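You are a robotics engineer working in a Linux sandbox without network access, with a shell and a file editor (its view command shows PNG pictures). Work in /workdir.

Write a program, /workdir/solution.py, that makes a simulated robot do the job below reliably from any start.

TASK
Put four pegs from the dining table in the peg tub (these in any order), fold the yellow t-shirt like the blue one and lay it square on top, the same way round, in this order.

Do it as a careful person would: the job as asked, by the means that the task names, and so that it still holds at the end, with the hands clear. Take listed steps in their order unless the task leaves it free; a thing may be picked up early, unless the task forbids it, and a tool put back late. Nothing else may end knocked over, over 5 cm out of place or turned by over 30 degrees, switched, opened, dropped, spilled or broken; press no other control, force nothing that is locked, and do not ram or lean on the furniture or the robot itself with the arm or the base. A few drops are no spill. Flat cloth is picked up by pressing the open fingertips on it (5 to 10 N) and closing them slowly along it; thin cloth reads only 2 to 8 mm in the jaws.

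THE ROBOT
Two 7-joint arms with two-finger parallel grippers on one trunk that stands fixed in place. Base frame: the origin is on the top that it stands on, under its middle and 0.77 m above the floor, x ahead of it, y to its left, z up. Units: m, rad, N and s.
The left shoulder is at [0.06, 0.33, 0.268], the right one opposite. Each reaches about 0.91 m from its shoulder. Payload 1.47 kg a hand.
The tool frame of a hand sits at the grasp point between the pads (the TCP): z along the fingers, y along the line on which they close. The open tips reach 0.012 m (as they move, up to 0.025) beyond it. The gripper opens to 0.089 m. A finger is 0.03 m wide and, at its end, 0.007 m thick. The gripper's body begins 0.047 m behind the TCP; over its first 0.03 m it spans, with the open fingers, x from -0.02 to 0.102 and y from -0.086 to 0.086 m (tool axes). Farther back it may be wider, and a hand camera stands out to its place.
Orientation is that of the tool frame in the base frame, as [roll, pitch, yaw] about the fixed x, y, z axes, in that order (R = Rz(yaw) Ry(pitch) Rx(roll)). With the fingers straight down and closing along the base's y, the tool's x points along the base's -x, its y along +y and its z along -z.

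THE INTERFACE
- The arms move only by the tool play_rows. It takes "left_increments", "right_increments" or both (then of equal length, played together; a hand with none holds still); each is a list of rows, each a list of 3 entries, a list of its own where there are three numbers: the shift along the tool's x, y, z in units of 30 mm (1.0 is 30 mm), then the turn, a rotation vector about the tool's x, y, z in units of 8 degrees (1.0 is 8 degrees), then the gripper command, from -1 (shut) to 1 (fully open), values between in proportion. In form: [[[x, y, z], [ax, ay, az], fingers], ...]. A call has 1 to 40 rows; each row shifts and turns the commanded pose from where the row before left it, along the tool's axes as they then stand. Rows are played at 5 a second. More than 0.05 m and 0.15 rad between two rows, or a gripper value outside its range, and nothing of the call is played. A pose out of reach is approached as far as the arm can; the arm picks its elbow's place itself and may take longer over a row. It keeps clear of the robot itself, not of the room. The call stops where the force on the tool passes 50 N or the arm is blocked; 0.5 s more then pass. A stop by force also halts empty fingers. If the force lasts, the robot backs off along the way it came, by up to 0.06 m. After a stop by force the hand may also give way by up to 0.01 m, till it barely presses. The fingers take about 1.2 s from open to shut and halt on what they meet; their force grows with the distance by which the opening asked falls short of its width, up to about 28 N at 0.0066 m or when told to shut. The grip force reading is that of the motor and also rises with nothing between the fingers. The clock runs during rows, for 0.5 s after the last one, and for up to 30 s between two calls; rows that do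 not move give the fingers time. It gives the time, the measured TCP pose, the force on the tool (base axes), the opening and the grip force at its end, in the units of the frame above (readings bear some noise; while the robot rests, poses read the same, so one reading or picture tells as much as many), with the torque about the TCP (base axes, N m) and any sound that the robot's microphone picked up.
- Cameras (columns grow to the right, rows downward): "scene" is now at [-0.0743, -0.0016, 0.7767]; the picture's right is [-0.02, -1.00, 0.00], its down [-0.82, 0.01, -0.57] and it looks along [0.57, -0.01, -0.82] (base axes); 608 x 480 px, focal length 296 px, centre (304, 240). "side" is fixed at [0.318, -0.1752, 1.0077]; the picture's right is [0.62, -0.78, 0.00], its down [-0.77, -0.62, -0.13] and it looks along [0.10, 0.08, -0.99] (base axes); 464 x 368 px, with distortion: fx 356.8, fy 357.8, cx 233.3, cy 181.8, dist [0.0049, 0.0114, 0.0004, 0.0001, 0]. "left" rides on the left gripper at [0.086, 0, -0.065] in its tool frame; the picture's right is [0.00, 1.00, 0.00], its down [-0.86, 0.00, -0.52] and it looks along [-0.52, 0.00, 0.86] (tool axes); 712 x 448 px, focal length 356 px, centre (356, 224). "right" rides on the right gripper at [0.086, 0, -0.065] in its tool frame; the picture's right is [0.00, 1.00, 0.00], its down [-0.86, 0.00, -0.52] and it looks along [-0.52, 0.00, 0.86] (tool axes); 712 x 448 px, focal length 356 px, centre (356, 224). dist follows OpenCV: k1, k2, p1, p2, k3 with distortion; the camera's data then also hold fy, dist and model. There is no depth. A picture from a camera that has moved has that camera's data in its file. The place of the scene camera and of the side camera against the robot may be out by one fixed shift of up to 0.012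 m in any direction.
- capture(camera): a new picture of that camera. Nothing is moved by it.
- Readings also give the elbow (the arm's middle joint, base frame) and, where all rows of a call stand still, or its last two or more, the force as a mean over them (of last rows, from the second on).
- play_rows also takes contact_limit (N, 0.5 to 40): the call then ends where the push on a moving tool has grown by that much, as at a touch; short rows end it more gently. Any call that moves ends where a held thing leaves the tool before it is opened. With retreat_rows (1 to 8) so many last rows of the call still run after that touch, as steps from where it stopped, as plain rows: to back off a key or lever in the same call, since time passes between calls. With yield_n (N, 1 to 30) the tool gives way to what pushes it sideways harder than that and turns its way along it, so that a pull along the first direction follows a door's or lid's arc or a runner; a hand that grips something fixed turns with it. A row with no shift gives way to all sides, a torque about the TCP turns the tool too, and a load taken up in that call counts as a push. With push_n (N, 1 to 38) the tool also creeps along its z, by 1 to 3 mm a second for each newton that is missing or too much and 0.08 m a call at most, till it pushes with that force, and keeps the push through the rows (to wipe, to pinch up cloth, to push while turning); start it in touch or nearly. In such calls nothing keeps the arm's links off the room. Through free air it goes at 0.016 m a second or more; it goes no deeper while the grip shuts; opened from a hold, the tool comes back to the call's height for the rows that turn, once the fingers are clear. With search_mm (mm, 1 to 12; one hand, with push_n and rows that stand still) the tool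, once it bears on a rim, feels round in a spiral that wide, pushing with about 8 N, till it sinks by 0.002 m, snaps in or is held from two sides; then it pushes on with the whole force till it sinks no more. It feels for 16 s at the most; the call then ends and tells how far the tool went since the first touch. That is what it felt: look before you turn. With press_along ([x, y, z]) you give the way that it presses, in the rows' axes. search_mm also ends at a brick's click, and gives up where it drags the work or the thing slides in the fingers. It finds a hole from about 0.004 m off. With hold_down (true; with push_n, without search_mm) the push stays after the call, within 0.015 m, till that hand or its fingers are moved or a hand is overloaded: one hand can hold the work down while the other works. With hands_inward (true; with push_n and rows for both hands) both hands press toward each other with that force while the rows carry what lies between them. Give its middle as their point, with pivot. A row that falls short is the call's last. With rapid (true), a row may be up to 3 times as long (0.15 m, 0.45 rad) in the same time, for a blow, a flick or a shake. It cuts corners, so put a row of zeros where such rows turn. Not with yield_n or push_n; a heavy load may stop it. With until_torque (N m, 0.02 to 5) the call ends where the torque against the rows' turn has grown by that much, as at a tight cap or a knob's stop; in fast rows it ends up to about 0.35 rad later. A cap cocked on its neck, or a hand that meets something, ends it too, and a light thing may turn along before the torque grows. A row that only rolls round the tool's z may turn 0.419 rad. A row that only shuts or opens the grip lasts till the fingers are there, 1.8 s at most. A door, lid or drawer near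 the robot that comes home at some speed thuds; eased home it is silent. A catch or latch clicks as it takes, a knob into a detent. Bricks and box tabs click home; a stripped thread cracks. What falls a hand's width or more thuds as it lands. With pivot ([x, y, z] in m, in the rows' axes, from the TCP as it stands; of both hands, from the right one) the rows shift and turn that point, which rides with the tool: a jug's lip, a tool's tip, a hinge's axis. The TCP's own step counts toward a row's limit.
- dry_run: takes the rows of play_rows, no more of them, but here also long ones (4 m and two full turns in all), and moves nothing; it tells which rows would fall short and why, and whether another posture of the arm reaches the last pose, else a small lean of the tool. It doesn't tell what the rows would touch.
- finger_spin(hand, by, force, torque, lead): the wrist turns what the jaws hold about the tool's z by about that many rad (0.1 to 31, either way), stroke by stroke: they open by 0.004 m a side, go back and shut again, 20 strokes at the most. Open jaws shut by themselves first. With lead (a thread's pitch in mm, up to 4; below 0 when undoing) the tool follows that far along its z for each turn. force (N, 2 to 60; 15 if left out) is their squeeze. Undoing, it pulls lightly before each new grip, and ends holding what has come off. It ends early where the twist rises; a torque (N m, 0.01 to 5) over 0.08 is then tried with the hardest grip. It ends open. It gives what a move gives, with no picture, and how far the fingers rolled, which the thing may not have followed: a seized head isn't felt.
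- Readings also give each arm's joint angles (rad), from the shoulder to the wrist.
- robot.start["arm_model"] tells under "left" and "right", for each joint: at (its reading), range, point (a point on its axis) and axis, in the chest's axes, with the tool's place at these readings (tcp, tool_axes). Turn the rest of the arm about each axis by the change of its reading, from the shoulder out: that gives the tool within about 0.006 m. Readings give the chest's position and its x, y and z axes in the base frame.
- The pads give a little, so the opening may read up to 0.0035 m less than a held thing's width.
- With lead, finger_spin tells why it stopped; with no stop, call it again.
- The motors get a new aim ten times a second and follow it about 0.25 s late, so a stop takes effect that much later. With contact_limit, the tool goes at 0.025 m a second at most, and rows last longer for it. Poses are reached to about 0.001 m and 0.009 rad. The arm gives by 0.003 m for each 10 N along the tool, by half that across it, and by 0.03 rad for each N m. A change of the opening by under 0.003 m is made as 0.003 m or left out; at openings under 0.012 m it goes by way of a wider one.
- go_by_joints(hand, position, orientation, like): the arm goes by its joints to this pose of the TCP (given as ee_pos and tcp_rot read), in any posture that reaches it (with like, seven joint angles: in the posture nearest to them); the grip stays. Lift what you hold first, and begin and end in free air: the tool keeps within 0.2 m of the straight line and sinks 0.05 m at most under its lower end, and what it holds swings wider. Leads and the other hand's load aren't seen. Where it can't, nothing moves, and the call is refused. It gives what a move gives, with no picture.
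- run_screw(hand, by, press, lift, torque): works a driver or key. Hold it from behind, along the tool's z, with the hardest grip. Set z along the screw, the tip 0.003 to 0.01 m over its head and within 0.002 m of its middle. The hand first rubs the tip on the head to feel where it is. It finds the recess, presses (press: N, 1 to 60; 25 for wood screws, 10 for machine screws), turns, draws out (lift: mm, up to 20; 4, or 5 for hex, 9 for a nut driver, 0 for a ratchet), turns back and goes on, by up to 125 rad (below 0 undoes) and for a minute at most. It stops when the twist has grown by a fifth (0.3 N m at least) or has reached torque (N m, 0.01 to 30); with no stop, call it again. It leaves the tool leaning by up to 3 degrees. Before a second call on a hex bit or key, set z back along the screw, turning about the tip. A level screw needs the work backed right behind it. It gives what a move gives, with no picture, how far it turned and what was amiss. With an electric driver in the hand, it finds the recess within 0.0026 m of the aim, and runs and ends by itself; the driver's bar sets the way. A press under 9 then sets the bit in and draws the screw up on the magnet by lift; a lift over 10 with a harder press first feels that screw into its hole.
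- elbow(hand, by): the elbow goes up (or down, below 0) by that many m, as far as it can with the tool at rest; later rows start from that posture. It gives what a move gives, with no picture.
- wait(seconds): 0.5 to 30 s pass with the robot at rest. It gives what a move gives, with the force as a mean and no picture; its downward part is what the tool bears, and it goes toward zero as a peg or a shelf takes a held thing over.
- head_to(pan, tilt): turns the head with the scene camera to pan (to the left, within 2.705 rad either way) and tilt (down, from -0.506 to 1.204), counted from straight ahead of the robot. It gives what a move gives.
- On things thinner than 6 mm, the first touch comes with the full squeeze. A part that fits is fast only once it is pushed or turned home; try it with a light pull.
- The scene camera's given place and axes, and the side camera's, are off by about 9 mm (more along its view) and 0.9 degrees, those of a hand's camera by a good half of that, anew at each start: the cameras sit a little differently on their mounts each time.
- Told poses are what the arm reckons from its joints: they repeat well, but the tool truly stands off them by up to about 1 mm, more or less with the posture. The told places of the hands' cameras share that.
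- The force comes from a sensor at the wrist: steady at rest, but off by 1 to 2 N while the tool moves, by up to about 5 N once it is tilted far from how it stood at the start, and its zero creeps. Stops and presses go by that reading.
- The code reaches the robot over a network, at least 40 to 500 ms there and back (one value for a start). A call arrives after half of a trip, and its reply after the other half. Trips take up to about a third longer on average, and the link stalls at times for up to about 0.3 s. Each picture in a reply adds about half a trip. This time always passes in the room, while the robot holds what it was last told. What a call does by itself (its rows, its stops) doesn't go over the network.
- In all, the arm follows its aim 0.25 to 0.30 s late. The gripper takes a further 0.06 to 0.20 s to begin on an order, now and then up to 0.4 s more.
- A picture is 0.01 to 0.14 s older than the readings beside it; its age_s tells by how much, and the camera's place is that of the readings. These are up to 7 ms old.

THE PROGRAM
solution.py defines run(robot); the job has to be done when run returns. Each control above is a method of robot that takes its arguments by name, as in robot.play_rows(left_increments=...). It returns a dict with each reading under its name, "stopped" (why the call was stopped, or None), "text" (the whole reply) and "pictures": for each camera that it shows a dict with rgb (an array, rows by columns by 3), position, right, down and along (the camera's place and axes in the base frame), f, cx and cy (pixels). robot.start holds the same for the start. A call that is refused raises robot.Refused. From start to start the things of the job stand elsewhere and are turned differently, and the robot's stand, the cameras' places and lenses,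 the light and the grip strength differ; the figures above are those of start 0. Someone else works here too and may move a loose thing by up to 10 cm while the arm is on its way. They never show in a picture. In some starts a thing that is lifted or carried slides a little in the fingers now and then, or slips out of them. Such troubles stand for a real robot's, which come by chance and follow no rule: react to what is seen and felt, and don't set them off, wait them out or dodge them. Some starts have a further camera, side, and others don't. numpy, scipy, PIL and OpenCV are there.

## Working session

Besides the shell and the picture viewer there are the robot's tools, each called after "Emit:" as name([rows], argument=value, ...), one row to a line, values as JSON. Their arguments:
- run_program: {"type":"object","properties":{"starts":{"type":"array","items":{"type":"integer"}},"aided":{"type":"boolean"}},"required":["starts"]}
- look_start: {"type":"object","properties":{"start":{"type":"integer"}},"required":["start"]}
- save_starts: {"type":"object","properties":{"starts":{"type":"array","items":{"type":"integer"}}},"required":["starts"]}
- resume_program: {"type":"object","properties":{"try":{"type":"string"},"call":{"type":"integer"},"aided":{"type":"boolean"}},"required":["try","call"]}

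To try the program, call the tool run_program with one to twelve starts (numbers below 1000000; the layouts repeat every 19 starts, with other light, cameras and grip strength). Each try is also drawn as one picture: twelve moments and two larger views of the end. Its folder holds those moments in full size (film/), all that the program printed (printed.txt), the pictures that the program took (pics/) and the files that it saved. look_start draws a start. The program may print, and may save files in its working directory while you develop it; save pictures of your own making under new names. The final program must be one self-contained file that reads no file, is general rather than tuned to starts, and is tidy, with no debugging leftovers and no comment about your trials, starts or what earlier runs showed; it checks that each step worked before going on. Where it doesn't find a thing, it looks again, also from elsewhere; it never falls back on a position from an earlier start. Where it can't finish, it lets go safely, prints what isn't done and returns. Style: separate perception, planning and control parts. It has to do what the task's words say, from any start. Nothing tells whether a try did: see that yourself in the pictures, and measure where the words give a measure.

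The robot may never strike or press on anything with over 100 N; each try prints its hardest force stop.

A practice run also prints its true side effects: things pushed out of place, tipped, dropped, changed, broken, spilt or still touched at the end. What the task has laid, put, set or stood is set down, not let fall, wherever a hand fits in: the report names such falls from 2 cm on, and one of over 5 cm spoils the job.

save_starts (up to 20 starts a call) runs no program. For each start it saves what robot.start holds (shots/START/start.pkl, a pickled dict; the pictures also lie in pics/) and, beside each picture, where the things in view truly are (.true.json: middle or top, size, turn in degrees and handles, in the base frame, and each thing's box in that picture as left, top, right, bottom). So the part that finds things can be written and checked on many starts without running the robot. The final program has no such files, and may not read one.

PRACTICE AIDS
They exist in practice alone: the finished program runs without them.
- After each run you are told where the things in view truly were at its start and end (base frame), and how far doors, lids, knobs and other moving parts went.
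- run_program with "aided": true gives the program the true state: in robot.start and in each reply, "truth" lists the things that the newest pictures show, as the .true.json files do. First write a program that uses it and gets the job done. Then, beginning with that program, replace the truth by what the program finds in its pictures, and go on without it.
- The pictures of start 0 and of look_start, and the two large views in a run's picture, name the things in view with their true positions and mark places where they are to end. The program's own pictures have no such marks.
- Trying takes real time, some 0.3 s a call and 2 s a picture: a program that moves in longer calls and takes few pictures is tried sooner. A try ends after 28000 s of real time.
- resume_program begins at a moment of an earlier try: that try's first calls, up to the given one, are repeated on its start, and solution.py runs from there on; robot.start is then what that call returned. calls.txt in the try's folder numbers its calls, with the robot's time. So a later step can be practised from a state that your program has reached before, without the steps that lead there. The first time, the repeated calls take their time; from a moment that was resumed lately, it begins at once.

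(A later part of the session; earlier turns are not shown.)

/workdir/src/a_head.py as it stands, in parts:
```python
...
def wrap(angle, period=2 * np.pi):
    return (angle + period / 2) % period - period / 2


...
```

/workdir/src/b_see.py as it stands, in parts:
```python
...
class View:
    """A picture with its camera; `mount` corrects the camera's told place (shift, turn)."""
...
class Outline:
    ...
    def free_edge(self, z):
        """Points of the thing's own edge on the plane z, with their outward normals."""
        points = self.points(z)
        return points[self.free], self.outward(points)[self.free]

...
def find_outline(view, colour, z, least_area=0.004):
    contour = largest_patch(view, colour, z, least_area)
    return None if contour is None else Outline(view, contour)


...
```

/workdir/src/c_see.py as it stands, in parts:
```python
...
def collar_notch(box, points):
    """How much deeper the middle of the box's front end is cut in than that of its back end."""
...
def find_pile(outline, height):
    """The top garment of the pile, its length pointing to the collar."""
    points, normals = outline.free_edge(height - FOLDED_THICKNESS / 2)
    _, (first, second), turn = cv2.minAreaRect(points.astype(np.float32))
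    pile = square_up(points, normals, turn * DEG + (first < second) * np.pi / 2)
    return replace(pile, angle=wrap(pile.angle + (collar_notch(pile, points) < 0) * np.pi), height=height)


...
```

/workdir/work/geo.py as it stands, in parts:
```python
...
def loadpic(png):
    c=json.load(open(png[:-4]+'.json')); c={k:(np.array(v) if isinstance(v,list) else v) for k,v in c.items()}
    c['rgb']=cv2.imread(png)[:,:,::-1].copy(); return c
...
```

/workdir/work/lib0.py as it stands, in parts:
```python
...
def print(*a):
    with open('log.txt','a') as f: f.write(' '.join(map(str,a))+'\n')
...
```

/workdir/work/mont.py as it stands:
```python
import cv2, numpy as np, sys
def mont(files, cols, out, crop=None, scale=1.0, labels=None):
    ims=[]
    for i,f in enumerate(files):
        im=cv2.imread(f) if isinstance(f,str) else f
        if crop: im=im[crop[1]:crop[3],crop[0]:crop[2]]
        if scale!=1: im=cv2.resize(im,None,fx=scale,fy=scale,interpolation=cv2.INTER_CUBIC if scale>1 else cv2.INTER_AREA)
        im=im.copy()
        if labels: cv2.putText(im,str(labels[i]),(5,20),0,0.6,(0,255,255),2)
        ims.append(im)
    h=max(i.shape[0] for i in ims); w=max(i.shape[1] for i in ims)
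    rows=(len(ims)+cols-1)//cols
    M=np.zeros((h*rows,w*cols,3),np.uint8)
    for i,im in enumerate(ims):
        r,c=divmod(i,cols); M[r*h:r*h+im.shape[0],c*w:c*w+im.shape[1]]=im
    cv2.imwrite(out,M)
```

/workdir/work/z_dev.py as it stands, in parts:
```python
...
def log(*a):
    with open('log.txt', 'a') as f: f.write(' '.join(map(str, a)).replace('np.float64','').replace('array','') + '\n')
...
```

```bash
cd /workdir; cat src/e_control.py src/f_job.py; grep -h "find_pile" runs/022_start*/log.txt | cut -c1-90 | head -60
```

```text
# ---------------------------------------------------------------- control

LAST_STROKE = 0.014  # the fingers shut in one step from here, as a short last step may be left out
PRESS_ROWS = 7


class Arms:
    """Turns poses and paths into robot calls; a move that fails raises Trouble."""

    def __init__(self, robot):
        self.robot = robot
        self.state = robot.start
        self.asked = {hand: FULL_GAP if self.gap(hand) > 0.03 else 0.0 for hand in HANDS}

    def gap(self, hand):
        return self.state[f"{hand}_finger_gap"]

    def holds(self, hand):
        return self.asked[hand] == 0 and self.gap(hand) > 0.0008

    def pose(self, hand):
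        rotation = Rotation.from_euler("xyz", self.state[f"{hand}_tcp_rot"])
        tip = self.state[f"{hand}_ee_pos"] + finger_reach(self.asked[hand]) * rotation.apply(Z)
        return Pose(tip, rotation, self.asked[hand])

    def rows(self, hand, path):
        rows = []
        for before, after in zip([self.pose(hand)] + path, path):
            back = before.rotation.inv()
            rows.append([(back.apply(after.tcp - before.tcp) / 0.03).tolist(),
                         ((back * after.rotation).as_rotvec() / (8 * DEG)).tolist(),
                         float(np.clip(2 * after.gap / FULL_GAP - 1, -1, 1))])
        return rows

    def stepped(self, paths, step):
        """The paths with poses put in between, so that no row of any hand is longer than `step`."""
        stepped = {hand: [self.pose(hand)] for hand in paths}
        for goals in zip(*paths.values()):
            legs = [(stepped[hand][-1], within_reach(hand, goal)) for hand, goal in zip(paths, goals)]
            count = max(max(np.linalg.norm(goal.tip - start.tip) / step,
                            (goal.rotation * start.rotation.inv()).magnitude() / 0.14) for start, goal in legs)
            for hand, (start, goal) in zip(paths, legs):
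                stepped[hand] += [start.toward(goal, share) for share in shares(int(count) + 1)]
        return {hand: path[1:] for hand, path in stepped.items()}

    def play(self, paths, step=0.035, **options):
        """Plays paths of equal length together and tells why they stopped early, if they did."""
        paths = self.stepped(paths, step)
        rows = {f"{hand}_increments": self.rows(hand, path) for hand, path in paths.items()}
        for first in range(0, max(map(len, rows.values())), 40):
            self.state = self.robot.play_rows(**{name: part[first:first + 40] for name, part in rows.items()},
                                              **options)
            if self.state["stopped"]:
                break
        self.asked.update({hand: path[-1].gap for hand, path in paths.items()})
        return self.state["stopped"]

    def follow(self, paths, step=0.035, **options):
        stopped = self.play(paths, step, **options)
        if stopped:
            raise Trouble(stopped)
        for hand, path in paths.items():
            if distance(self.pose(hand).tip, path[-1].tip) > 0.02:
                raise Trouble(f"the {hand} hand fell short")

    def move(self, goals, step=0.035, **options):
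        self.follow({hand: [goal] for hand, goal in goals.items()}, step, **options)

    def carry(self, paths, step):
        """Follows paths with cloth in the jaws; if a hand loses it, the way is retraced to lay the cloth back."""
        paths = {hand: [self.pose(hand)] + path for hand, path in paths.items()}
        try:
            self.follow({hand: path[1:] for hand, path in paths.items()}, step)
            if not all(map(self.holds, paths)):
                raise Trouble("a hand lost the cloth")
        except Trouble:
            hand, path = next(iter(paths.items()))
            done = int(np.argmin([np.linalg.norm(pose.tip - self.pose(hand).tip) for pose in path]))
            self.play({hand: path[max(done - 1, 0)::-1] for hand, path in paths.items()}, step)
            raise

    def lower(self, goals, limit):
        """Moves to the goals or to a touch on the way; tells whether it touched."""
        return bool(self.play({hand: [goal] for hand, goal in goals.items()}, 0.005, contact_limit=limit))

    def rise(self, hands, z=TRAVEL_Z):
        for _ in range(3):
            low = {hand: [self.pose(hand).at(z)] for hand in hands if self.pose(hand).tip[2] < z - 0.01}
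            if not low or not self.play(low):
                return

    def travel(self, hand, goal):
        """Takes an empty hand through the air to a pose, with the elbow up."""
        self.rise([hand])
        here, goal = self.pose(hand), within_reach(hand, goal)
        if abs(here.gap - goal.gap) > 0.003:
            self.move({hand: replace(here, gap=goal.gap)})
        if np.linalg.norm(here.tip - goal.tip) < 0.01 and (here.rotation * goal.rotation.inv()).magnitude() < 0.05:
            return
        try:
            self.state = self.robot.go_by_joints(hand=hand, position=goal.tcp.tolist(), like=posture(hand, goal),
                                                 orientation=goal.rotation.as_euler("xyz").tolist())
        except self.robot.Refused:
            self.follow({hand: turning_path(hand, here, goal)})
        if self.state["stopped"]:
            raise Trouble(self.state["stopped"])

    def park(self, hands=HANDS):
        self.rise(hands)
        for hand in hands:
            self.travel(hand, parking(hand))

    def hover(self, goals):
        """Brings hands above their goals, one after the other and with the other one out of the way."""
        self.park([hand for hand in HANDS if hand not in goals or len(goals) > 1])
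        for hand, goal in goals.items():
            self.travel(hand, goal.at(TRAVEL_Z))

    def press(self, goals, force):
        """Comes down from above the goals and presses there."""
        self.follow({hand: [goal.shifted(0.04 * Z), goal.shifted(0.006 * Z)] for hand, goal in goals.items()})
        self.follow({hand: [self.pose(hand)] * PRESS_ROWS for hand in goals}, push_n=force)

    def pinch(self, pinches, force=6):
        """Presses the open fingertips on the cloth and closes them along it, the inner finger at rest."""
        self.press({hand: pinch.pose for hand, pinch in pinches.items()}, force)
        paths = {}
        for hand, pinch in pinches.items():
            opened = self.pose(hand)
            shut = opened.shifted(-opened.gap / 2 * pinch.outward, gap=0.0)
            paths[hand] = [opened.toward(shut, share * (1 - LAST_STROKE / opened.gap))
                           for share in shares(3)] + [shut] * 3
        self.follow(paths, push_n=force)
        if not all(map(self.holds, pinches)):
            raise Trouble("a pinch missed the cloth")

    def slide(self, presses, paths, force=4):
        """Presses open fingertips on the cloth and takes it along level paths."""
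        self.hover(presses)
        self.press(presses, force)
        self.follow({hand: [pose.at(self.pose(hand).tip[2]) for pose in path] for hand, path in paths.items()},
                    0.009, push_n=force)
        self.rise(presses)

    def let_go(self):
        """Sets down what the hands hold, opens them a little and lifts them clear."""
        holding = [hand for hand in HANDS if self.holds(hand)]
        if holding:
            self.lower({hand: self.pose(hand).at(min(self.pose(hand).tip[2], 0.008)) for hand in holding}, 4)
        shut = [hand for hand in HANDS if self.asked[hand] == 0]
        if shut:
            self.play({hand: [replace(self.pose(hand), gap=max(self.gap(hand) + 0.01, 0.025))] * 3 for hand in shut})
        self.rise(HANDS)


# ---------------------------------------------------------------- the job

class Job:
    """The steps of the job. Each looks first: it returns True if its goal holds, else it acts."""

    def __init__(self, robot):
        self.robot = robot
        self.arms = Arms(robot)
        self.mounts = {}
        self.shirt = self.tub = self.pile = None
        self.spread_length = 0.0
        self.stowed = 0

    def until_done(self, step, *arguments, rounds=4):
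        """Repeats a step until it sees its goal reached; after trouble the hands let go first."""
        reason = "it did not come right"
        for _ in range(rounds):
            try:
                if step(*arguments):
                    return
            except Trouble as trouble:
                reason = str(trouble)
                self.arms.let_go()
        raise Trouble(reason)

    def obstacles(self):
        return [self.tub, self.pile, MAST]

    def surface_under(self, box):
        return self.pile.height if self.pile.clearance(box.centre) < 0 else 0.0

    # ------------------------------------------------------------ looking

    def picture(self, camera):
        return View(camera, self.robot.capture(camera=camera)["pictures"][camera], self.mounts.get(camera))

    def look_from(self, hand, pose):
        self.arms.park([other(hand)])
        self.arms.travel(hand, pose)
        return self.picture(hand)

    def look_down_on(self, point, height=0.45):
        camera = at_height(point, height)
        camera[0] = max(camera[0] - 0.02, 0.33)
        return self.look_from("left" if point[1] > -0.1 else "right", viewpoint(camera))

    def sweep(self, hands=HANDS):
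        """Views of the table, one after the other for as long as they are asked for."""
        for hand in hands:
            for pose in search_views(hand):
                yield self.look_from(hand, pose)

    def locate(self, colour, z, first_views=()):
        """Roughly where the largest thing of a colour is."""
        for view in chain(first_views, self.sweep()):
            outline = find_outline(view, colour, z)
            if outline is not None:
                return outline.middle(z)
        raise Trouble(f"the {NAMES[colour]} was not found")

    def outline_from_above(self, colour, z, near):
        """The outline of a thing from right above it; it is searched for if it is not near that place."""
        for _ in range(3):
            outline = find_outline(self.look_down_on(near), colour, z)
            if outline is not None and distance(outline.middle(z), near) < 0.1:
                return outline
            near = self.locate(colour, z) if outline is None else outline.middle(z)
        raise Trouble(f"the {NAMES[colour]} does not come into view")

    def look_for_tub(self, near):
        for view in chain((self.look_down_on(near, height) for height in (0.42, 0.5)), self.sweep(HANDS[::-1])):
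            tub = find_tub(view)
            if tub is not None:
                self.tub = tub
                return
        raise Trouble("the peg tub was not found")

    def look_at_folded(self):
        """Measures the shirt once its sides are folded in, and gives its box."""
        near = self.shirt.body
        z = self.pile.height + FOLDED_THICKNESS / 2 if self.surface_under(near) else FOLDED_EDGE_Z
        self.shirt = find_folded(self.outline_from_above("yellow", z, near.centre), z, near.angle)
        return self.shirt.body

    def expect_at(self, box):
        self.shirt = replace(self.shirt, body=replace(self.shirt.body, centre=box.centre, angle=box.angle))

    def survey(self):
        """Calibrates the hand cameras on the spread shirt, and measures it, the pile and the tub."""
        self.arms.park()
        scene = [self.picture("scene")]
        centre = self.locate("yellow", FLAT_EDGE_Z, scene)
        views = [self.look_from(hand, pose) for hand in HANDS for pose in calibration_views(centre)]
        outlines = [find_outline(view, "yellow", FLAT_EDGE_Z) for view in views]
        if None in outlines:
            raise Trouble("the yellow t-shirt does not come into view")
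        self.mounts, misfit = calibrate(outlines)
        if misfit > 0.002:
            raise Trouble("the views of the yellow t-shirt disagree")
        self.shirt = find_shirt(outlines)
        self.spread_length = self.shirt.body.length
        blue = [self.outline_from_above("blue", PILE_EDGE_Z, self.locate("blue", PILE_EDGE_Z, scene))]
        blue += filter(None, (find_outline(view, "blue", PILE_EDGE_Z) for view in views + scene))
        self.pile = find_pile(blue[0], pile_height(blue))
        self.look_for_tub(self.locate("teal", TUB_SIZE[2] / 2, scene))
        return True

    # ------------------------------------------------------------ pegs

    def pegs_in(self, view):
        self.tub = find_tub(view) or self.tub
        return find_pegs(view, [self.tub, self.pile])

    def loose_pegs(self):
        """The pegs outside the tub. The tub's half of the table is searched first, the rest while any is missing."""
        pegs = []
        near = hand_for(self.tub.centre)
        for count, view in enumerate(self.sweep([near, other(near)]), 1):
            pegs = sorted(pegs + self.pegs_in(view), key=lambda peg: abs(peg.length - PEG_SIZE[0]))
            pegs = [peg for i, peg in enumerate(pegs)
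                    if all(better.clearance(peg.centre) > 0.008 for better in pegs[:i])]
            if count >= 2 and len(pegs) + self.stowed >= PEG_COUNT:
                break
        return pegs

    def hover_over_peg(self, hand, peg):
        """Follows the peg from above until it lies under the fingers; gives it and its grasp."""
        others = []
        for _ in range(5):
            grasp = peg_grasps(hand, peg, self.obstacles() + others)[0]
            self.arms.travel(hand, grasp.at(TRAVEL_Z))
            self.arms.move({hand: grasp.at(PEG_CARRY_Z)})
            seen = sorted(self.pegs_in(self.picture(hand)), key=lambda found: distance(found.centre, peg.centre))
            if not seen:
                break
            peg, *others = seen
            aim = peg_grasps(hand, peg, self.obstacles() + others)[0]
            turn = (aim.rotation * grasp.rotation.inv()).magnitude()
            if distance(aim.tip, grasp.tip) < 0.02 and turn < 20 * DEG:
                return peg, aim
        raise Trouble("a peg is no longer where it was")

    def pick_peg(self, hand, peg):
        """Lifts the peg and tells how far its middle lies from the jaws' along the hand's x."""
        peg, grasp = self.hover_over_peg(hand, peg)
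        self.arms.follow({hand: [grasp.at(PEG_CARRY_Z - 0.02), grasp.at(TUB_SIZE[2] + 0.005)]})
        if self.arms.lower({hand: grasp}, 5) and self.arms.pose(hand).tip[2] > grasp.tip[2] + 0.006:
            raise Trouble("the fingers met something above a peg")
        self.arms.move({hand: replace(self.arms.pose(hand), gap=0.0)})
        self.arms.move({hand: self.arms.pose(hand).at(PEG_CARRY_Z)}, 0.02)
        if self.arms.gap(hand) < 0.008:
            raise Trouble("the fingers missed a peg")
        return (peg.centre - grasp.tip) @ at_height(grasp.rotation.apply(X), 0)

    def hover_over_tub(self, hand, overhang):
        """Follows the tub from above until the held peg is over its place; gives that place."""
        for _ in range(4):
            place = peg_place(hand, self.tub, self.stowed, overhang)
            self.arms.follow({hand: turning_path(hand, self.arms.pose(hand), place.at(PEG_CARRY_Z))}, 0.025)
            expected, seen = self.tub, find_tub(self.picture(hand))
            if seen is None:
                self.arms.move({hand: place.at(0.25)}, 0.025)
                seen = find_tub(self.picture(hand))
            if seen is None:
                break
            self.tub = replace(seen, angle=expected.angle + wrap(seen.angle - expected.angle, np.pi))
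            if distance(seen.centre, expected.centre) < 0.015:
                return peg_place(hand, self.tub, self.stowed, overhang)
        raise Trouble("the peg tub is no longer where it was")

    def place_peg(self, hand, overhang):
        place = self.hover_over_tub(hand, overhang)
        self.arms.move({hand: place.at(self.tub.height + 0.015)}, 0.02)
        self.arms.lower({hand: place.shifted(-0.004 * Z)}, 3)
        if self.arms.pose(hand).tip[2] > self.tub.height - 0.008 and self.arms.holds(hand):
            self.arms.rise([hand], PEG_CARRY_Z)
            raise Trouble("a peg met the tub's rim")
        self.arms.move({hand: self.arms.pose(hand).shifted(0.001 * Z, gap=self.arms.gap(hand) + 0.009)})
        self.arms.rise([hand])

    def stow_pegs(self):
        pegs = self.loose_pegs()
        self.stowed = max(min(self.stowed, PEG_COUNT - len(pegs)), 0)
        if not pegs:
            if self.stowed < PEG_COUNT:
                raise Trouble("a peg was not found")
            return True
        hand = hand_for(self.tub.centre)
        self.arms.park([other(hand)])
        for peg in pegs:
            overhang = self.pick_peg(hand, peg)
            try:
                self.place_peg(hand, overhang)
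            finally:
                self.stowed += int(self.tub.clearance(self.arms.pose(hand).tip) < 0.04)
        return False

    # ------------------------------------------------------------ the shirt

    def lay_over(self, lay):
        self.arms.hover({hand: pinch.pose for hand, pinch in lay.pinches.items()})
        for hand, pinch in lay.pinches.items():
            if not edge_in_place(self.picture(hand), pinch.hold, pinch.edge + 0.025 * pinch.outward):
                raise Trouble("the yellow t-shirt is no longer where it was")
        self.arms.pinch(lay.pinches)
        self.arms.carry(lay.carry, lay.step)
        self.arms.follow(lay.release)
        self.arms.rise(HANDS)

    def fold_side(self, side):
        near = self.shirt.body.point(0, side * 0.04)
        self.shirt = track_shirt(self.shirt, self.outline_from_above("yellow", FLAT_EDGE_Z, near), -side)
        body, lay = self.shirt.body, side_fold(self.shirt, side, self.pile.width / 2 - 0.003)
        if not lay.pinches:
            return True
        shift = slide_for_room(lay, self.obstacles())
        if shift:
            presses = slide_presses(body, -side * 0.02)
            self.arms.slide(presses, {hand: [pose.shifted(-side * shift * body.across)]
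                                      for hand, pose in presses.items()})
        else:
            self.lay_over(lay)
        return False

    def fold_across(self):
        strip = self.look_at_folded()
        if strip.length < 0.8 * self.spread_length:
            if abs(strip.length - self.pile.length) > 0.05:
                raise Trouble("the cross fold came out askew")
            return True
        self.lay_over(half_fold(self.shirt))
        self.expect_at(Box(strip.point(-strip.length / 5, 0), strip.angle + np.pi))
        return False

    def turn_round(self):
        packet = self.look_at_folded()
        if abs(wrap(self.pile.angle - packet.angle)) < 12 * DEG:
            return True
        goal = Box(free_spot((0.42, packet.centre[1]), 0.17, self.obstacles()), self.pile.angle)
        press, path = spin(packet, goal)
        self.arms.slide({"left": press}, {"left": path})
        self.expect_at(goal)
        return False

    def lay_on_pile(self):
        packet = self.look_at_folded()
        if misplacement(packet, self.pile) < 0.02:
            return True
        base = self.surface_under(packet)
        if not base:
            self.pile = find_pile(self.outline_from_above("blue", PILE_EDGE_Z, self.pile.centre), self.pile.height)
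        self.lay_over(hang_and_lay(self.shirt, base, self.spread_length, self.pile))
        self.expect_at(self.pile)
        self.arms.park(["right"])
        for pose in pats(self.pile):
            self.arms.travel("left", pose.at(TRAVEL_Z))
            self.arms.press({"left": pose}, PAT)
        return False

    # ------------------------------------------------------------ the whole

    def put_pegs_away(self):
        self.until_done(self.survey, rounds=3)
        self.until_done(self.stow_pegs, rounds=10)

    def fold_shirt(self):
        for side in (1, -1):
            self.until_done(self.fold_side, side, rounds=7)
        self.until_done(self.fold_across)

    def stack_shirt(self):
        self.until_done(self.turn_round)
        self.until_done(self.lay_on_pile)
        packet = self.shirt.body
        if (max(abs(packet.length - self.pile.length), abs(packet.width - self.pile.width)) > 0.025
                or self.shirt.sticking_out() > 0.015):
            raise Trouble("it lies on the pile, but not neatly")


PAT = 7
STEPS = [(Job.put_pegs_away, "putting the pegs in the tub"), (Job.fold_shirt, "folding the yellow t-shirt"),
         (Job.stack_shirt, "laying it square on the blue one")]


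def run(robot):
    job = Job(robot)
    for number, (step, _) in enumerate(STEPS):
        try:
            step(job)
        except Exception as trouble:
            print(f"Not done: {', '.join(name for _, name in STEPS[number:])} ({trouble}).")
            break
    try:
        job.arms.let_go()
        job.arms.park()
    except (Trouble, robot.Refused) as trouble:
        print(f"The arms could not be parked ({trouble}).")
  = find_pile Box(0.3986,0.3369 a1.2 L0.2214 W0.1782 H0.037)
  = find_pile Box(0.3985,0.3367 a1.0 L0.2207 W0.1784 H0.037)
  = find_pile Box(0.3464,0.3478 a3.5 L0.2214 W0.1786 H0.035)
  = find_pile Box(0.3465,0.3476 a3.6 L0.2215 W0.1788 H0.035)
  = find_pile Box(0.3492,0.3445 a4.2 L0.2208 W0.1772 H0.037)
  = find_pile Box(0.3491,0.3448 a4.1 L0.2206 W0.1772 H0.037)
  = find_pile Box(0.3424,0.2755 a1.9 L0.2202 W0.1774 H0.039)
  = find_pile Box(0.3418,0.2762 a1.8 L0.2193 W0.1775 H0.039)
  = find_pile Box(0.4087,0.2817 a2.1 L0.2197 W0.1776 H0.035)
  = find_pile Box(0.4088,0.2816 a2.2 L0.2200 W0.1781 H0.035)
  = find_pile Box(0.3555,0.3391 a3.8 L0.2209 W0.1782 H0.037)
  = find_pile Box(0.3551,0.3390 a3.7 L0.2210 W0.1788 H0.037)
  = find_pile Box(0.3421,0.3384 a1.2 L0.2217 W0.1797 H0.037)
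  = find_pile Box(0.3427,0.3383 a1.3 L0.2212 W0.1783 H0.037)
  = find_pile Box(0.3427,0.3221 a1.6 L0.2203 W0.1767 H0.039)
  = find_pile Box(0.3428,0.3225 a-178.4 L0.2201 W0.1769 H0.039)
  = find_pile Box(0.3424,0.3226 a1.7 L0.2204 W0.1763 H0.039)
  = find_pile Box(0.3643,0.3531 a0.5 L0.2210 W0.1798 H0.035)
  = find_pile Box(0.3640,0.3533 a0.7 L0.2208 W0.1792 H0.035)
  = find_pile Box(0.3914,0.2758 a1.6 L0.2196 W0.1779 H0.037)
  = find_pile Box(0.3913,0.2757 a1.6 L0.2196 W0.1781 H0.037)
  = find_pile Box(0.2921,0.2861 a4.0 L0.2196 W0.1775 H0.039)
  = find_pile Box(0.2924,0.2863 a3.9 L0.2192 W0.1771 H0.039)
  = find_pile Box(0.3610,0.3575 a0.3 L0.2194 W0.1778 H0.037)
  = find_pile Box(0.3616,0.3575 a0.4 L0.2197 W0.1780 H0.037)
```

```bash
cd /workdir; ls runs/022_start33/pics | head -80; cat work/tops.py; cat work/t_off.py | head -40
```

```text
000_left.json
000_left.png
000_right.json
000_right.png
000_scene.json
000_scene.png
000_side.json
000_side.png
004_scene.json
004_scene.png
006_left.json
006_left.png
009_left.json
009_left.png
011_left.json
011_left.png
015_right.json
015_right.png
018_right.json
018_right.png
020_right.json
020_right.png
024_left.json
024_left.png
028_right.json
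028_right.png
030_right.json
030_right.png
032_right.json
032_right.png
038_right.json
038_right.png
046_right.json
046_right.png
056_right.json
056_right.png
064_right.json
064_right.png
074_right.json
074_right.png
082_right.json
082_right.png
092_right.json
092_right.png
099_right.json
099_right.png
107_right.json
107_right.png
110_right.json
110_right.png
113_left.json
113_left.png
120_left.json
120_left.png
121_right.json
121_right.png
135_left.json
135_left.png
137_left.json
137_left.png
139_left.json
139_left.png
151_left.json
151_left.png
158_right.json
158_right.png
159_left.json
159_left.png
172_left.json
172_left.png
174_left.json
174_left.png
181_left.json
181_left.png
182_right.json
182_right.png
194_left.json
194_left.png
196_left.json
196_left.png
"""tops.py run [which captures python slice] [x0 x1 y0 y1]: top-down crops of every shirt look"""
import sys,glob,re,pickle,os; sys.path.insert(0,'/workdir/work')
import numpy as np, cv2
from geo import *; from mont import mont
from scipy.spatial.transform import Rotation as Rot
ims=[];labs=[];cols=0
sel=sys.argv[2] if len(sys.argv)>2 else ':'
res=float(os.environ.get('RES',0.0012)); H=float(os.environ.get('H',0.25)); W=float(os.environ.get('W',0.16))
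for d in sorted(sum([glob.glob(f'/workdir/runs/{r}*') for r in sys.argv[1].split(',')],[]),key=lambda d:(d.split('/')[-1][:3],int(d.split('start')[-1]))):
    L=open(d+'/log.txt').read().split('\n'); caps=[]
    for i,l in enumerate(L):
        m=re.match(r'#(\d+) capture (left|right)',l)
        if m and any(k in ' '.join(L[i+1:i+2]) for k in ('= measure','= track','= find_folded')): caps.append((int(m[1]),m[2]))
    files=sorted(f for f in glob.glob(d+'/pics/*.png') if not os.path.basename(f).startswith('000'))
    allcaps=[int(m[1]) for l in L for m in [re.match(r'#(\d+) capture',l)] if m]
    files=files[-len(allcaps):]
    mounts=pickle.load(open(sorted(glob.glob(d+'/state_*.pkl'),key=os.path.getsize)[-1],'rb'))['mounts']
    caps=eval(f'caps[{sel}]') if ':' in sel else [caps[int(k)] for k in sel.split(',') if -len(caps)<=int(k)<len(caps)]
    cols=max(cols,len(caps))
    for n,cam in caps:
        c=loadpic(files[allcaps.index(n)]); A=np.array([c['right'],c['down'],c['along']]).T; mt=mounts[cam]
        c['position']=c['position']+A@mt[:3]; A=A@Rot.from_rotvec(mt[3:]).as_matrix(); c['right'],c['down'],c['along']=A.T
        hsv=cv2.cvtColor(c['rgb'].astype(np.float32)/255,cv2.COLOR_RGB2HSV); m=(abs(hsv[...,0]-44)<12)&(hsv[...,1]>0.55)
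        v,u=np.nonzero(m); r=np.c_[(u-c['cx'])/c['f'],(v-c['cy'])/c['f'],np.ones(len(u))]@A.T
        P=c['position']+r*((0.01-c['position'][2])/r[:,2])[:,None]; mid=(np.percentile(P,1,0)+np.percentile(P,99,0))/2
        z=0.05 if mid[1]>0.2 else 0.008
        if z>0.01: mid=c['position']+(mid-c['position'])*(c['position'][2]-z)/(c['position'][2]-0.01)
        ims.append(rect(c,z,(mid[0]-H,mid[0]+H),(mid[1]-W,mid[1]+W),res)); labs.append('    '+d.split('/')[-1].replace('start','s')+f' #{n}')
        labs[-1]=''; cv2.putText(ims[-1],d.split('/')[-1].replace('start','s')+f' #{n}',(40,ims[-1].shape[0]-6),0,0.5,(0,255,255),1)
mont(ims,int(os.environ.get('COLS',cols)),'/workdir/work/m1.png')
# offline replay of cloth perception and planning on the pictures of run 015
import sys,glob,re,pickle,os; sys.path.insert(0,'/workdir/work')
import numpy as np
from geo import loadpic
G={}; exec(''.join(open(f).read() for f in sorted(glob.glob('/workdir/src/*.py'))),G); globals().update(G)
np.set_printoptions(precision=3,suppress=True)
def rich(x):
    if isinstance(x, tuple) and x and isinstance(x[0], str) and x[0].startswith('@'): return G[x[0][1:]](**{k: rich(v) for k, v in x[1].items()})
    return x
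for d in [f'/workdir/runs/015_start{s}' for s in sys.argv[1:]]:
    L=open(d+'/log.txt').read().split('\n'); st={k:rich(v) for k,v in pickle.load(open(d+'/state_fold_shirt.pkl','rb')).items()}
    allcaps=[int(m[1]) for l in L for m in [re.match(r'#(\d+) capture',l)] if m]
    files=sorted(f for f in glob.glob(d+'/pics/*.png') if not os.path.basename(f).startswith('000'))[-len(allcaps):]
    sh=st['shirt']; pile=st['pile']; n=0; print(d); L0=sh.body.length; ang=0
    for i,l in enumerate(L):
        m=re.match(r'#(\d+) capture (left|right)',l)
        if not m or not ('= measure' in L[i+1] or '= track' in L[i+1]): continue
        p=loadpic(files[allcaps.index(int(m[1]))]); v=View(m[2],p,st['mounts'][m[2]]); o=find_outline(v,'yellow',0.002)
        if 'track' in L[i+1]:
            side=1 if n==0 else -1
            if n: 
                sh=track_shirt(sh,o,-1 if n==1 else 1); print(' check',list(side_fold(sh,1,pile.width/2-0.003).pinches))
            sh=track_shirt(sh,o,-side); lay=side_fold(sh,side,pile.width/2-0.003); n+=1
            print(' side',side,sh.body.centre,{h:(sh.body.local(p.edge),sh.body.local(lay.carry[h][-1].tip)) for h,p in lay.pinches.items()},slide_for_room(lay,[st['tub'],pile,MAST]))
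        else:
            if n: sh=track_shirt(sh,o,1); print(' check',list(side_fold(sh,-1,pile.width/2-0.003).pinches)); n=0
            f=find_folded(o,0.01,0.0); b=f.body; print(' folded',b.centre,round(np.degrees(b.angle),1),round(b.length,3),round(b.width,3),round(f.sticking_out(),3),[round(f.reach(0,1,a)-b.length/2,3) for a in (0.075,-0.075)])
            if b.length>0.3: half_fold(f)
            else: hang_and_lay(f,0.0,L0,pile); spin(b,pile); pats(pile); print(misplacement(b,pile))
```

```bash
cd /workdir; cat work/z_dev.py; cat work/build.py
```

```text
# ================= development hooks (not part of the final file)
import time as _time, pickle as _pickle, base64 as _b64, traceback as _tb, sys as _sys
np.set_printoptions(precision=4, suppress=True, linewidth=200)
_T0 = _time.time(); _N = [0]; _JOB = [None]
def log(*a):
    with open('log.txt', 'a') as f: f.write(' '.join(map(str, a)).replace('np.float64','').replace('array','') + '\n')
def _fmt(x):
    if isinstance(x, Box): return f"Box({x.centre[0]:.4f},{x.centre[1]:.4f} a{np.degrees(x.angle):.1f} L{x.length:.4f} W{x.width:.4f} H{x.height:.3f})"
    if isinstance(x, Shirt): return 'Shirt'+_fmt(x.body)
    if isinstance(x, (list, tuple)): return '['+', '.join(map(_fmt, x))+']'
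    if isinstance(x, (Pose, View, Outline, Lay, Job, Arms, dict)): return type(x).__name__
    if isinstance(x, float): return f'{x:.4f}'
    return str(x)[:120]
class _Spy:
    def __init__(s, robot): s._r = robot; s.start = robot.start; s.Refused = robot.Refused; s.truth = robot.start.get('truth')
    def __getattr__(s, name):
        fn = getattr(s._r, name)
        def call(**kw):
            _N[0] += 1
            who = []
            f = _sys._getframe(1)
            while f and len(who) < 3:
                if f.f_code.co_name not in ('wrapped', 'play', 'follow', 'move', '<genexpr>', '<listcomp>'): who.append(f.f_code.co_name)
                f = f.f_back
            try: st = fn(**kw)
            except Exception as e:
                log(f'#{_N[0]} {name} REFUSED', e); raise
            if name == 'capture':
                s.truth = st.get('truth') or s.truth
                log(f'#{_N[0]} capture {kw["camera"]}', '<'.join(who))
                for t in st.get('truth') or []:
                    if 'yellow' in t['name'] and 'picture' in who and 'pegs' not in ' '.join(who) and 'peg' not in ' '.join(who):
                        s.yellow = t
            elif name != 'dry_run':
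                hs = [h for h in HANDS if h + '_increments' in kw or kw.get('hand') == h]
                log(f"#{_N[0]} {'<'.join(who)} t={st['clock']:.0f} w={_time.time()-_T0:.0f}", *[f"{h[0]}{np.round(st[h+'_ee_pos'],3)} F{np.round(st[h+'_wrist_force'],0)} g{st[h+'_finger_gap']}/{st[h+'_grip_force']} J3,7={st[h+'_joint angles'][2]:.1f},{st[h+'_joint angles'][6]:.1f}" for h in hs])
                for l in st['text'].split('\n'):
                    if l.strip() and not l.startswith(('clock', 'left_', 'right_', 'chest', 'head pan', 'left joints', 'right joints')): log('   !!', l[:250])
            return st
        return call
def _prof(sh):
    b=sh.body; al,ac=sh.edge.T; st=np.floor((al/b.length+0.5)*8).clip(0,7)
    return [np.array([1000*(s*ac[st==i]).max(initial=0) for i in range(8)]).round().astype(int) for s in (1,-1)]
def _trace(fn, name):
    def wrapped(*a, **k):
        if name == 'until_done' and a[1].__name__+''.join(map(str,a[2:])) in _SKIP: return
        if name == 'until_done': log(f'=== STEP {a[1].__name__} after call {_N[0]}'); _dump(a[0], a[1].__name__+''.join(map(str,a[2:])))
        try: r = fn(*a, **k)
        except Trouble as e:
            if not hasattr(e,'told'): log('  TROUBLE in', name, e); e.told=1
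            raise
        if name in ('find_folded', 'track_shirt', 'find_tub', 'find_pile', 'find_shirt', 'find_pegs', 'loose_pegs', 'slide_for_room') or (name=='edge_in_place' and not r): log('  =', name, _fmt(r))
        if name in ('find_folded', 'track_shirt'):
            t = getattr(_JOB[0].robot, 'yellow', None)
            log('    profile', *_prof(r), f'out {r.sticking_out():.3f}')
            if t: log('    truth', {k: v for k, v in t.items() if k not in ('name', 'box', 'corners')})
        return r
    return wrapped
for _n in ('track_shirt', 'find_folded', 'find_tub', 'find_pile', 'find_shirt', 'find_pegs', 'slide_for_room', 'edge_in_place'): globals()[_n] = _trace(globals()[_n], _n)
for _n, _f in list(vars(Job).items()):
    if callable(_f) and not _n.startswith('_') and _n not in ('sweep',):
        _w = _trace(_f, _n); _w.__name__ = _n; setattr(Job, _n, _w)
def _dump(job, name):
    def plain(x):
        if isinstance(x, (Box, Shirt)): return ('@' + type(x).__name__, {k: plain(v) for k, v in vars(x).items()})
        return x
    _pickle.dump({k: plain(v) for k, v in vars(job).items() if k not in ('robot', 'arms')}, open(f'state_{name}.pkl', 'wb'))
def _load(job, text):
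    def rich(x):
        if isinstance(x, tuple) and x and isinstance(x[0], str) and x[0].startswith('@'): return globals()[x[0][1:]](**{k: rich(v) for k, v in x[1].items()})
        return x
    for k, v in _pickle.loads(_b64.b64decode(text)).items(): setattr(job, k, rich(v))
_init = Job.__init__
def _job_init(self, robot):
    _init(self, robot); _JOB[0] = self
    if _STATE: _load(self, _STATE)
Job.__init__ = _job_init
def _staged(step):
    def wrapped(job):
        log(f'=== STAGE {step.__name__} after call {_N[0]}'); _dump(job, step.__name__)
        try: return step(job)
        except Trouble as e: log('FAILED', e); raise
        except Exception: log(_tb.format_exc()); raise
    return wrapped
_run = run
def run(robot):
    key = np.r_[robot.start['left_ee_pos'], robot.start['right_ee_pos']]
    if _VARIANTS:
        s = min(_KEYS, key=lambda k: np.linalg.norm(np.array(_KEYS[k]) - key))
        log('start', s, 'variant', _VARIANTS.get(s)); exec(_VARIANTS.get(s, ''), globals())
    names = [s[0].__name__ for s in STEPS]
    STEPS[:] = [(_staged(s[0]), s[1]) for s in STEPS[names.index(_FROM or names[0]):names.index(_TO or names[-1]) + 1]]
    _run(_Spy(robot))
    _dump(_JOB[0], 'end'); log('END', _N[0])
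"""build.py [final] [from=stage run=dir] [to=stage] [skip=a,b] [var=file] [extra=file]"""
import sys,glob,base64,pickle
o=dict(a.split('=',1) if '=' in a else (a,1) for a in sys.argv[1:])
src=''.join(open(f).read() for f in sorted(glob.glob('/workdir/src/*.py')))
if 'final' not in o:
    state=''
    if 'run' in o: state=base64.b64encode(open(glob.glob(f"/workdir/runs/{o['run']}*/state_{o.get('state',o['from'])}.pkl")[0],'rb').read()).decode()
    keys={};var={}
    if 'var' in o:
        var=eval(open(o['var']).read())
        for s in var:
            st=pickle.load(open(f'/workdir/shots/{s}/start.pkl','rb')); keys[s]=list(st['left_ee_pos'])+list(st['right_ee_pos'])
    if 'extra' in o: src+='\n'+open(o['extra']).read()
    src+=f"\n_STATE={state!r}\n_FROM={o.get('from')!r}\n_TO={o.get('to')!r}\n_SKIP={o.get('skip','').split(',')!r}\n_KEYS={keys!r}\n_VARIANTS={var!r}\n"+open('/workdir/work/z_dev.py').read()
open('/workdir/solution.py','w').write(src); compile(src,'solution.py','exec'); print(len(src.split('\n')),'lines')
import dis,builtins,types
G={}; exec(src,G)
def walk(c):
    for i in dis.get_instructions(c):
        if i.opname=='LOAD_GLOBAL' and i.argval not in G and not hasattr(builtins,i.argval): print('UNDEFINED',i.argval,'in',c.co_name)
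    for k in c.co_consts:
        if isinstance(k,types.CodeType): walk(k)
walk(compile(src,'solution.py','exec'))
import re
if 'final' in o:
    for n in set(re.findall(r'^\s*def (\w+)|^([A-Z_]+) =',src,re.M)):
        n=n[0] or n[1]
        if len(re.findall(r'\b'+n+r'\b',src))<2 and n not in('run','__init__'): print('UNUSED',n)
    print('long lines',[i+1 for i,l in enumerate(src.split('\n')) if len(l)>120])
```

```bash
cd /workdir; cat > work/t_pile.py <<'E'
import sys,glob,re,pickle,os; sys.path.insert(0,'/workdir/work')
import numpy as np, cv2
from geo import loadpic
from mont import mont
G={}; exec(''.join(open(f).read() for f in sorted(glob.glob('/workdir/src/*.py'))),G); globals().update(G)
ims=[]
for d in sorted(glob.glob('/workdir/runs/022_start*')):
    L=open(d+'/log.txt').read().split('\n'); mounts=pickle.load(open(d+'/state_fold_shirt.pkl','rb'))['mounts']
    allcaps=[int(m[1]) for l in L for m in [re.match(r'#(\d+) capture',l)] if m]
    files=sorted(f for f in glob.glob(d+'/pics/*.png') if not os.path.basename(f).startswith('000'))[-len(allcaps):]
    for i,l in enumerate(L):
        m=re.match(r'#(\d+) capture (left|right)',l)
        if not m or '= find_pile' not in L[i+1]: continue
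        p=loadpic(files[allcaps.index(int(m[1]))]); v=View(m[2],p,mounts[m[2]]); o=find_outline(v,'blue',0.03)
        pile=find_pile(o,0.038); pts,_=o.free_edge(0.038-0.0105)
        b=replace(pile,angle=wrap(pile.angle,np.pi))
        print(d[-7:],m[1],round(np.degrees(pile.angle)),round(collar_notch(b,pts),4),o.free.mean().round(2))
        im=p['rgb'].copy()
        for q,f in zip(o.edge,o.free): im[int(q[1]),int(q[0])]=(0,255,0) if f else (255,0,0)
        x0,y0=o.edge.min(0).astype(int)-20; x1,y1=o.edge.max(0).astype(int)+20
        im=cv2.resize(im[max(y0,0):y1,max(x0,0):x1],(260,300)); cv2.putText(im,d[-7:]+' '+m[1],(5,290),0,0.5,(255,255,0),1); ims.append(im)
mont(ims[:25][-24:],8,'/workdir/work/m1.png')
E
python3 work/t_pile.py
```

```text
start19 19 1 0.0116 1.0
start19 172 1 0.0113 1.0
start22 19 4 0.0109 1.0
start22 162 4 0.011 1.0
start23 19 4 0.0114 1.0
start23 172 4 0.011 1.0
start24 19 2 0.0116 1.0
start24 182 2 0.0106 1.0
start26 19 2 0.0114 1.0
start26 164 2 0.0113 1.0
start28 19 4 0.0115 1.0
start28 172 4 0.0118 1.0
start31 19 1 0.0121 1.0
start31 162 1 0.0122 1.0
start33 19 2 0.0115 0.92
start33 172 -178 -0.0007 0.78
start33 195 2 0.0116 0.95
start35 19 0 0.0112 1.0
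start35 162 1 0.0113 1.0
start37 19 2 0.0115 1.0
start37 172 2 0.011 1.0
start39 19 4 0.0093 1.0
start39 178 4 0.0091 1.0
start44 19 0 0.0108 1.0
start44 171 0 0.011 1.0
```

View /workdir/work/m1.png

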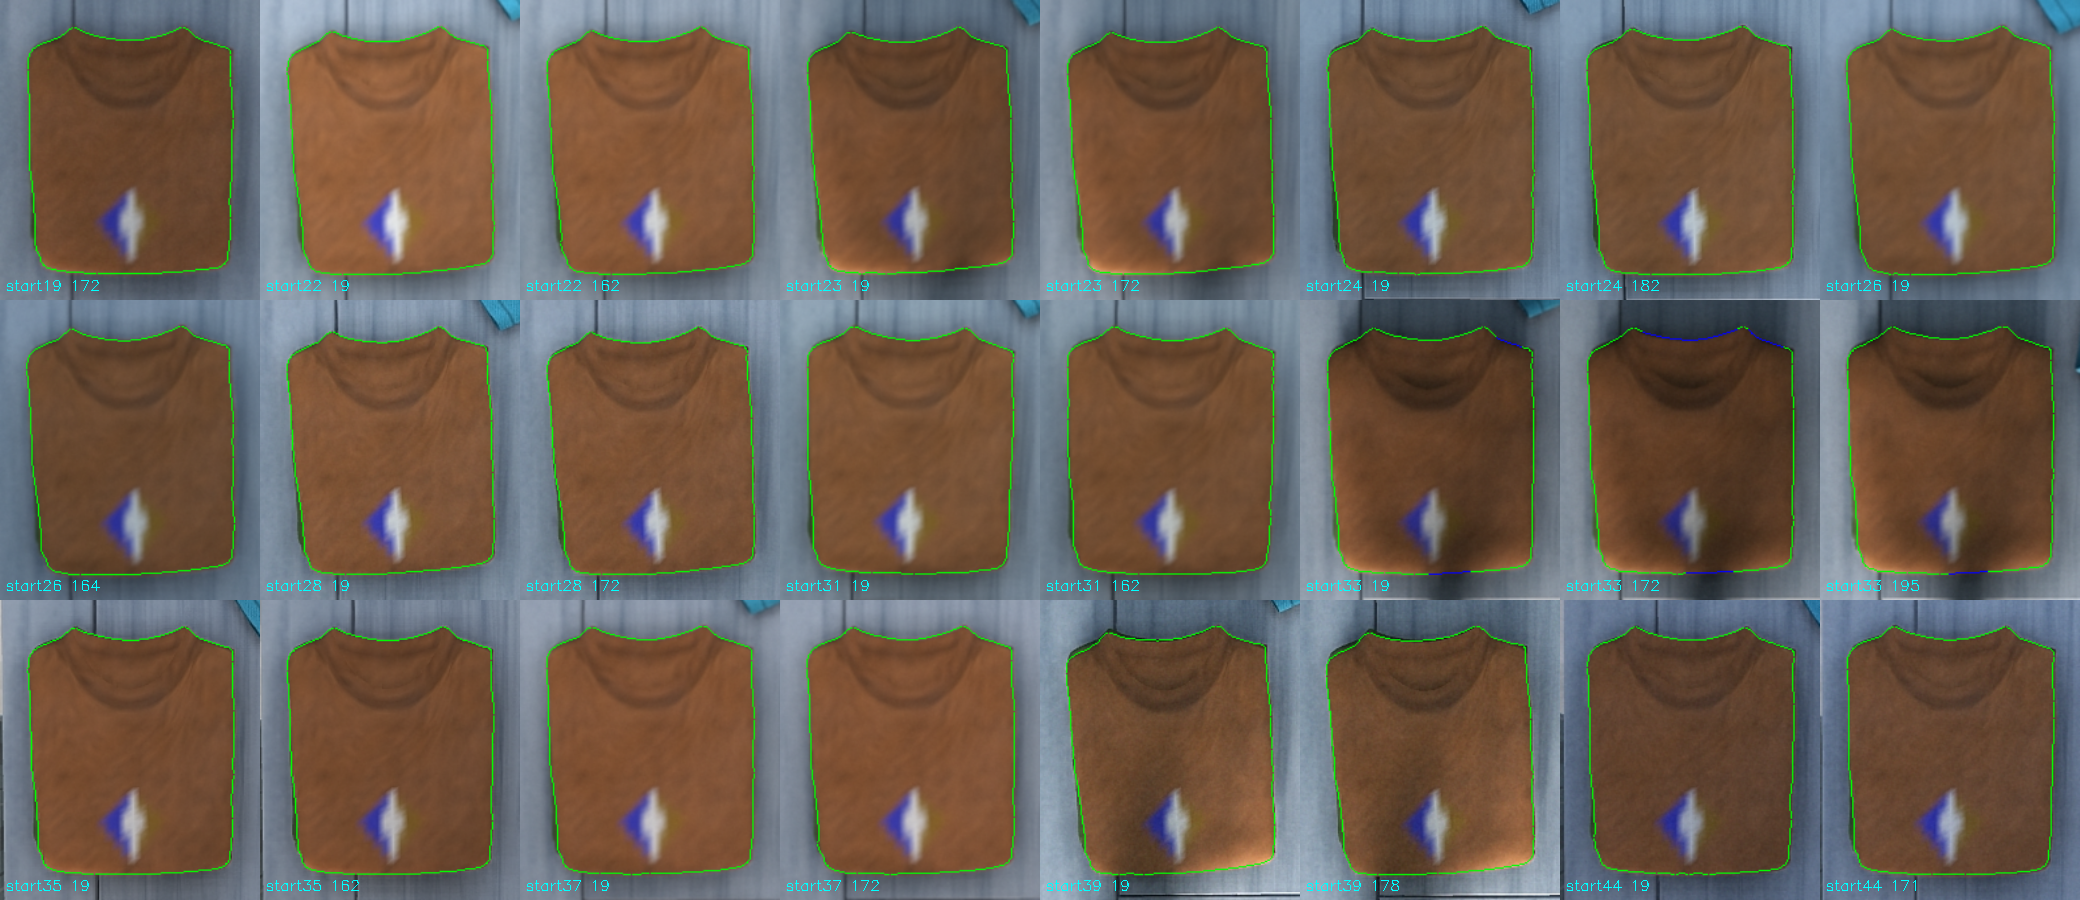

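```bash
cd /workdir; python3 - <<'E'
import sys,glob; sys.path.insert(0,'work')
import cv2,numpy as np
from mont import mont
f=['runs/022_start33/pics/174_left.png','runs/022_start33/pics/181_left.png','runs/022_start33/pics/038_right.png','runs/022_start33/pics/046_right.png','runs/022_start33/pics/004_scene.png','runs/022_start33/pics/120_left.png']
ims=[cv2.resize(cv2.imread(x),(712,448)) for x in f]
cv2.imwrite('work/m1.png',np.vstack([np.hstack(ims[:2]),np.hstack(ims[2:4]),np.hstack(ims[4:])]))
E
```

```text
(no output)
```

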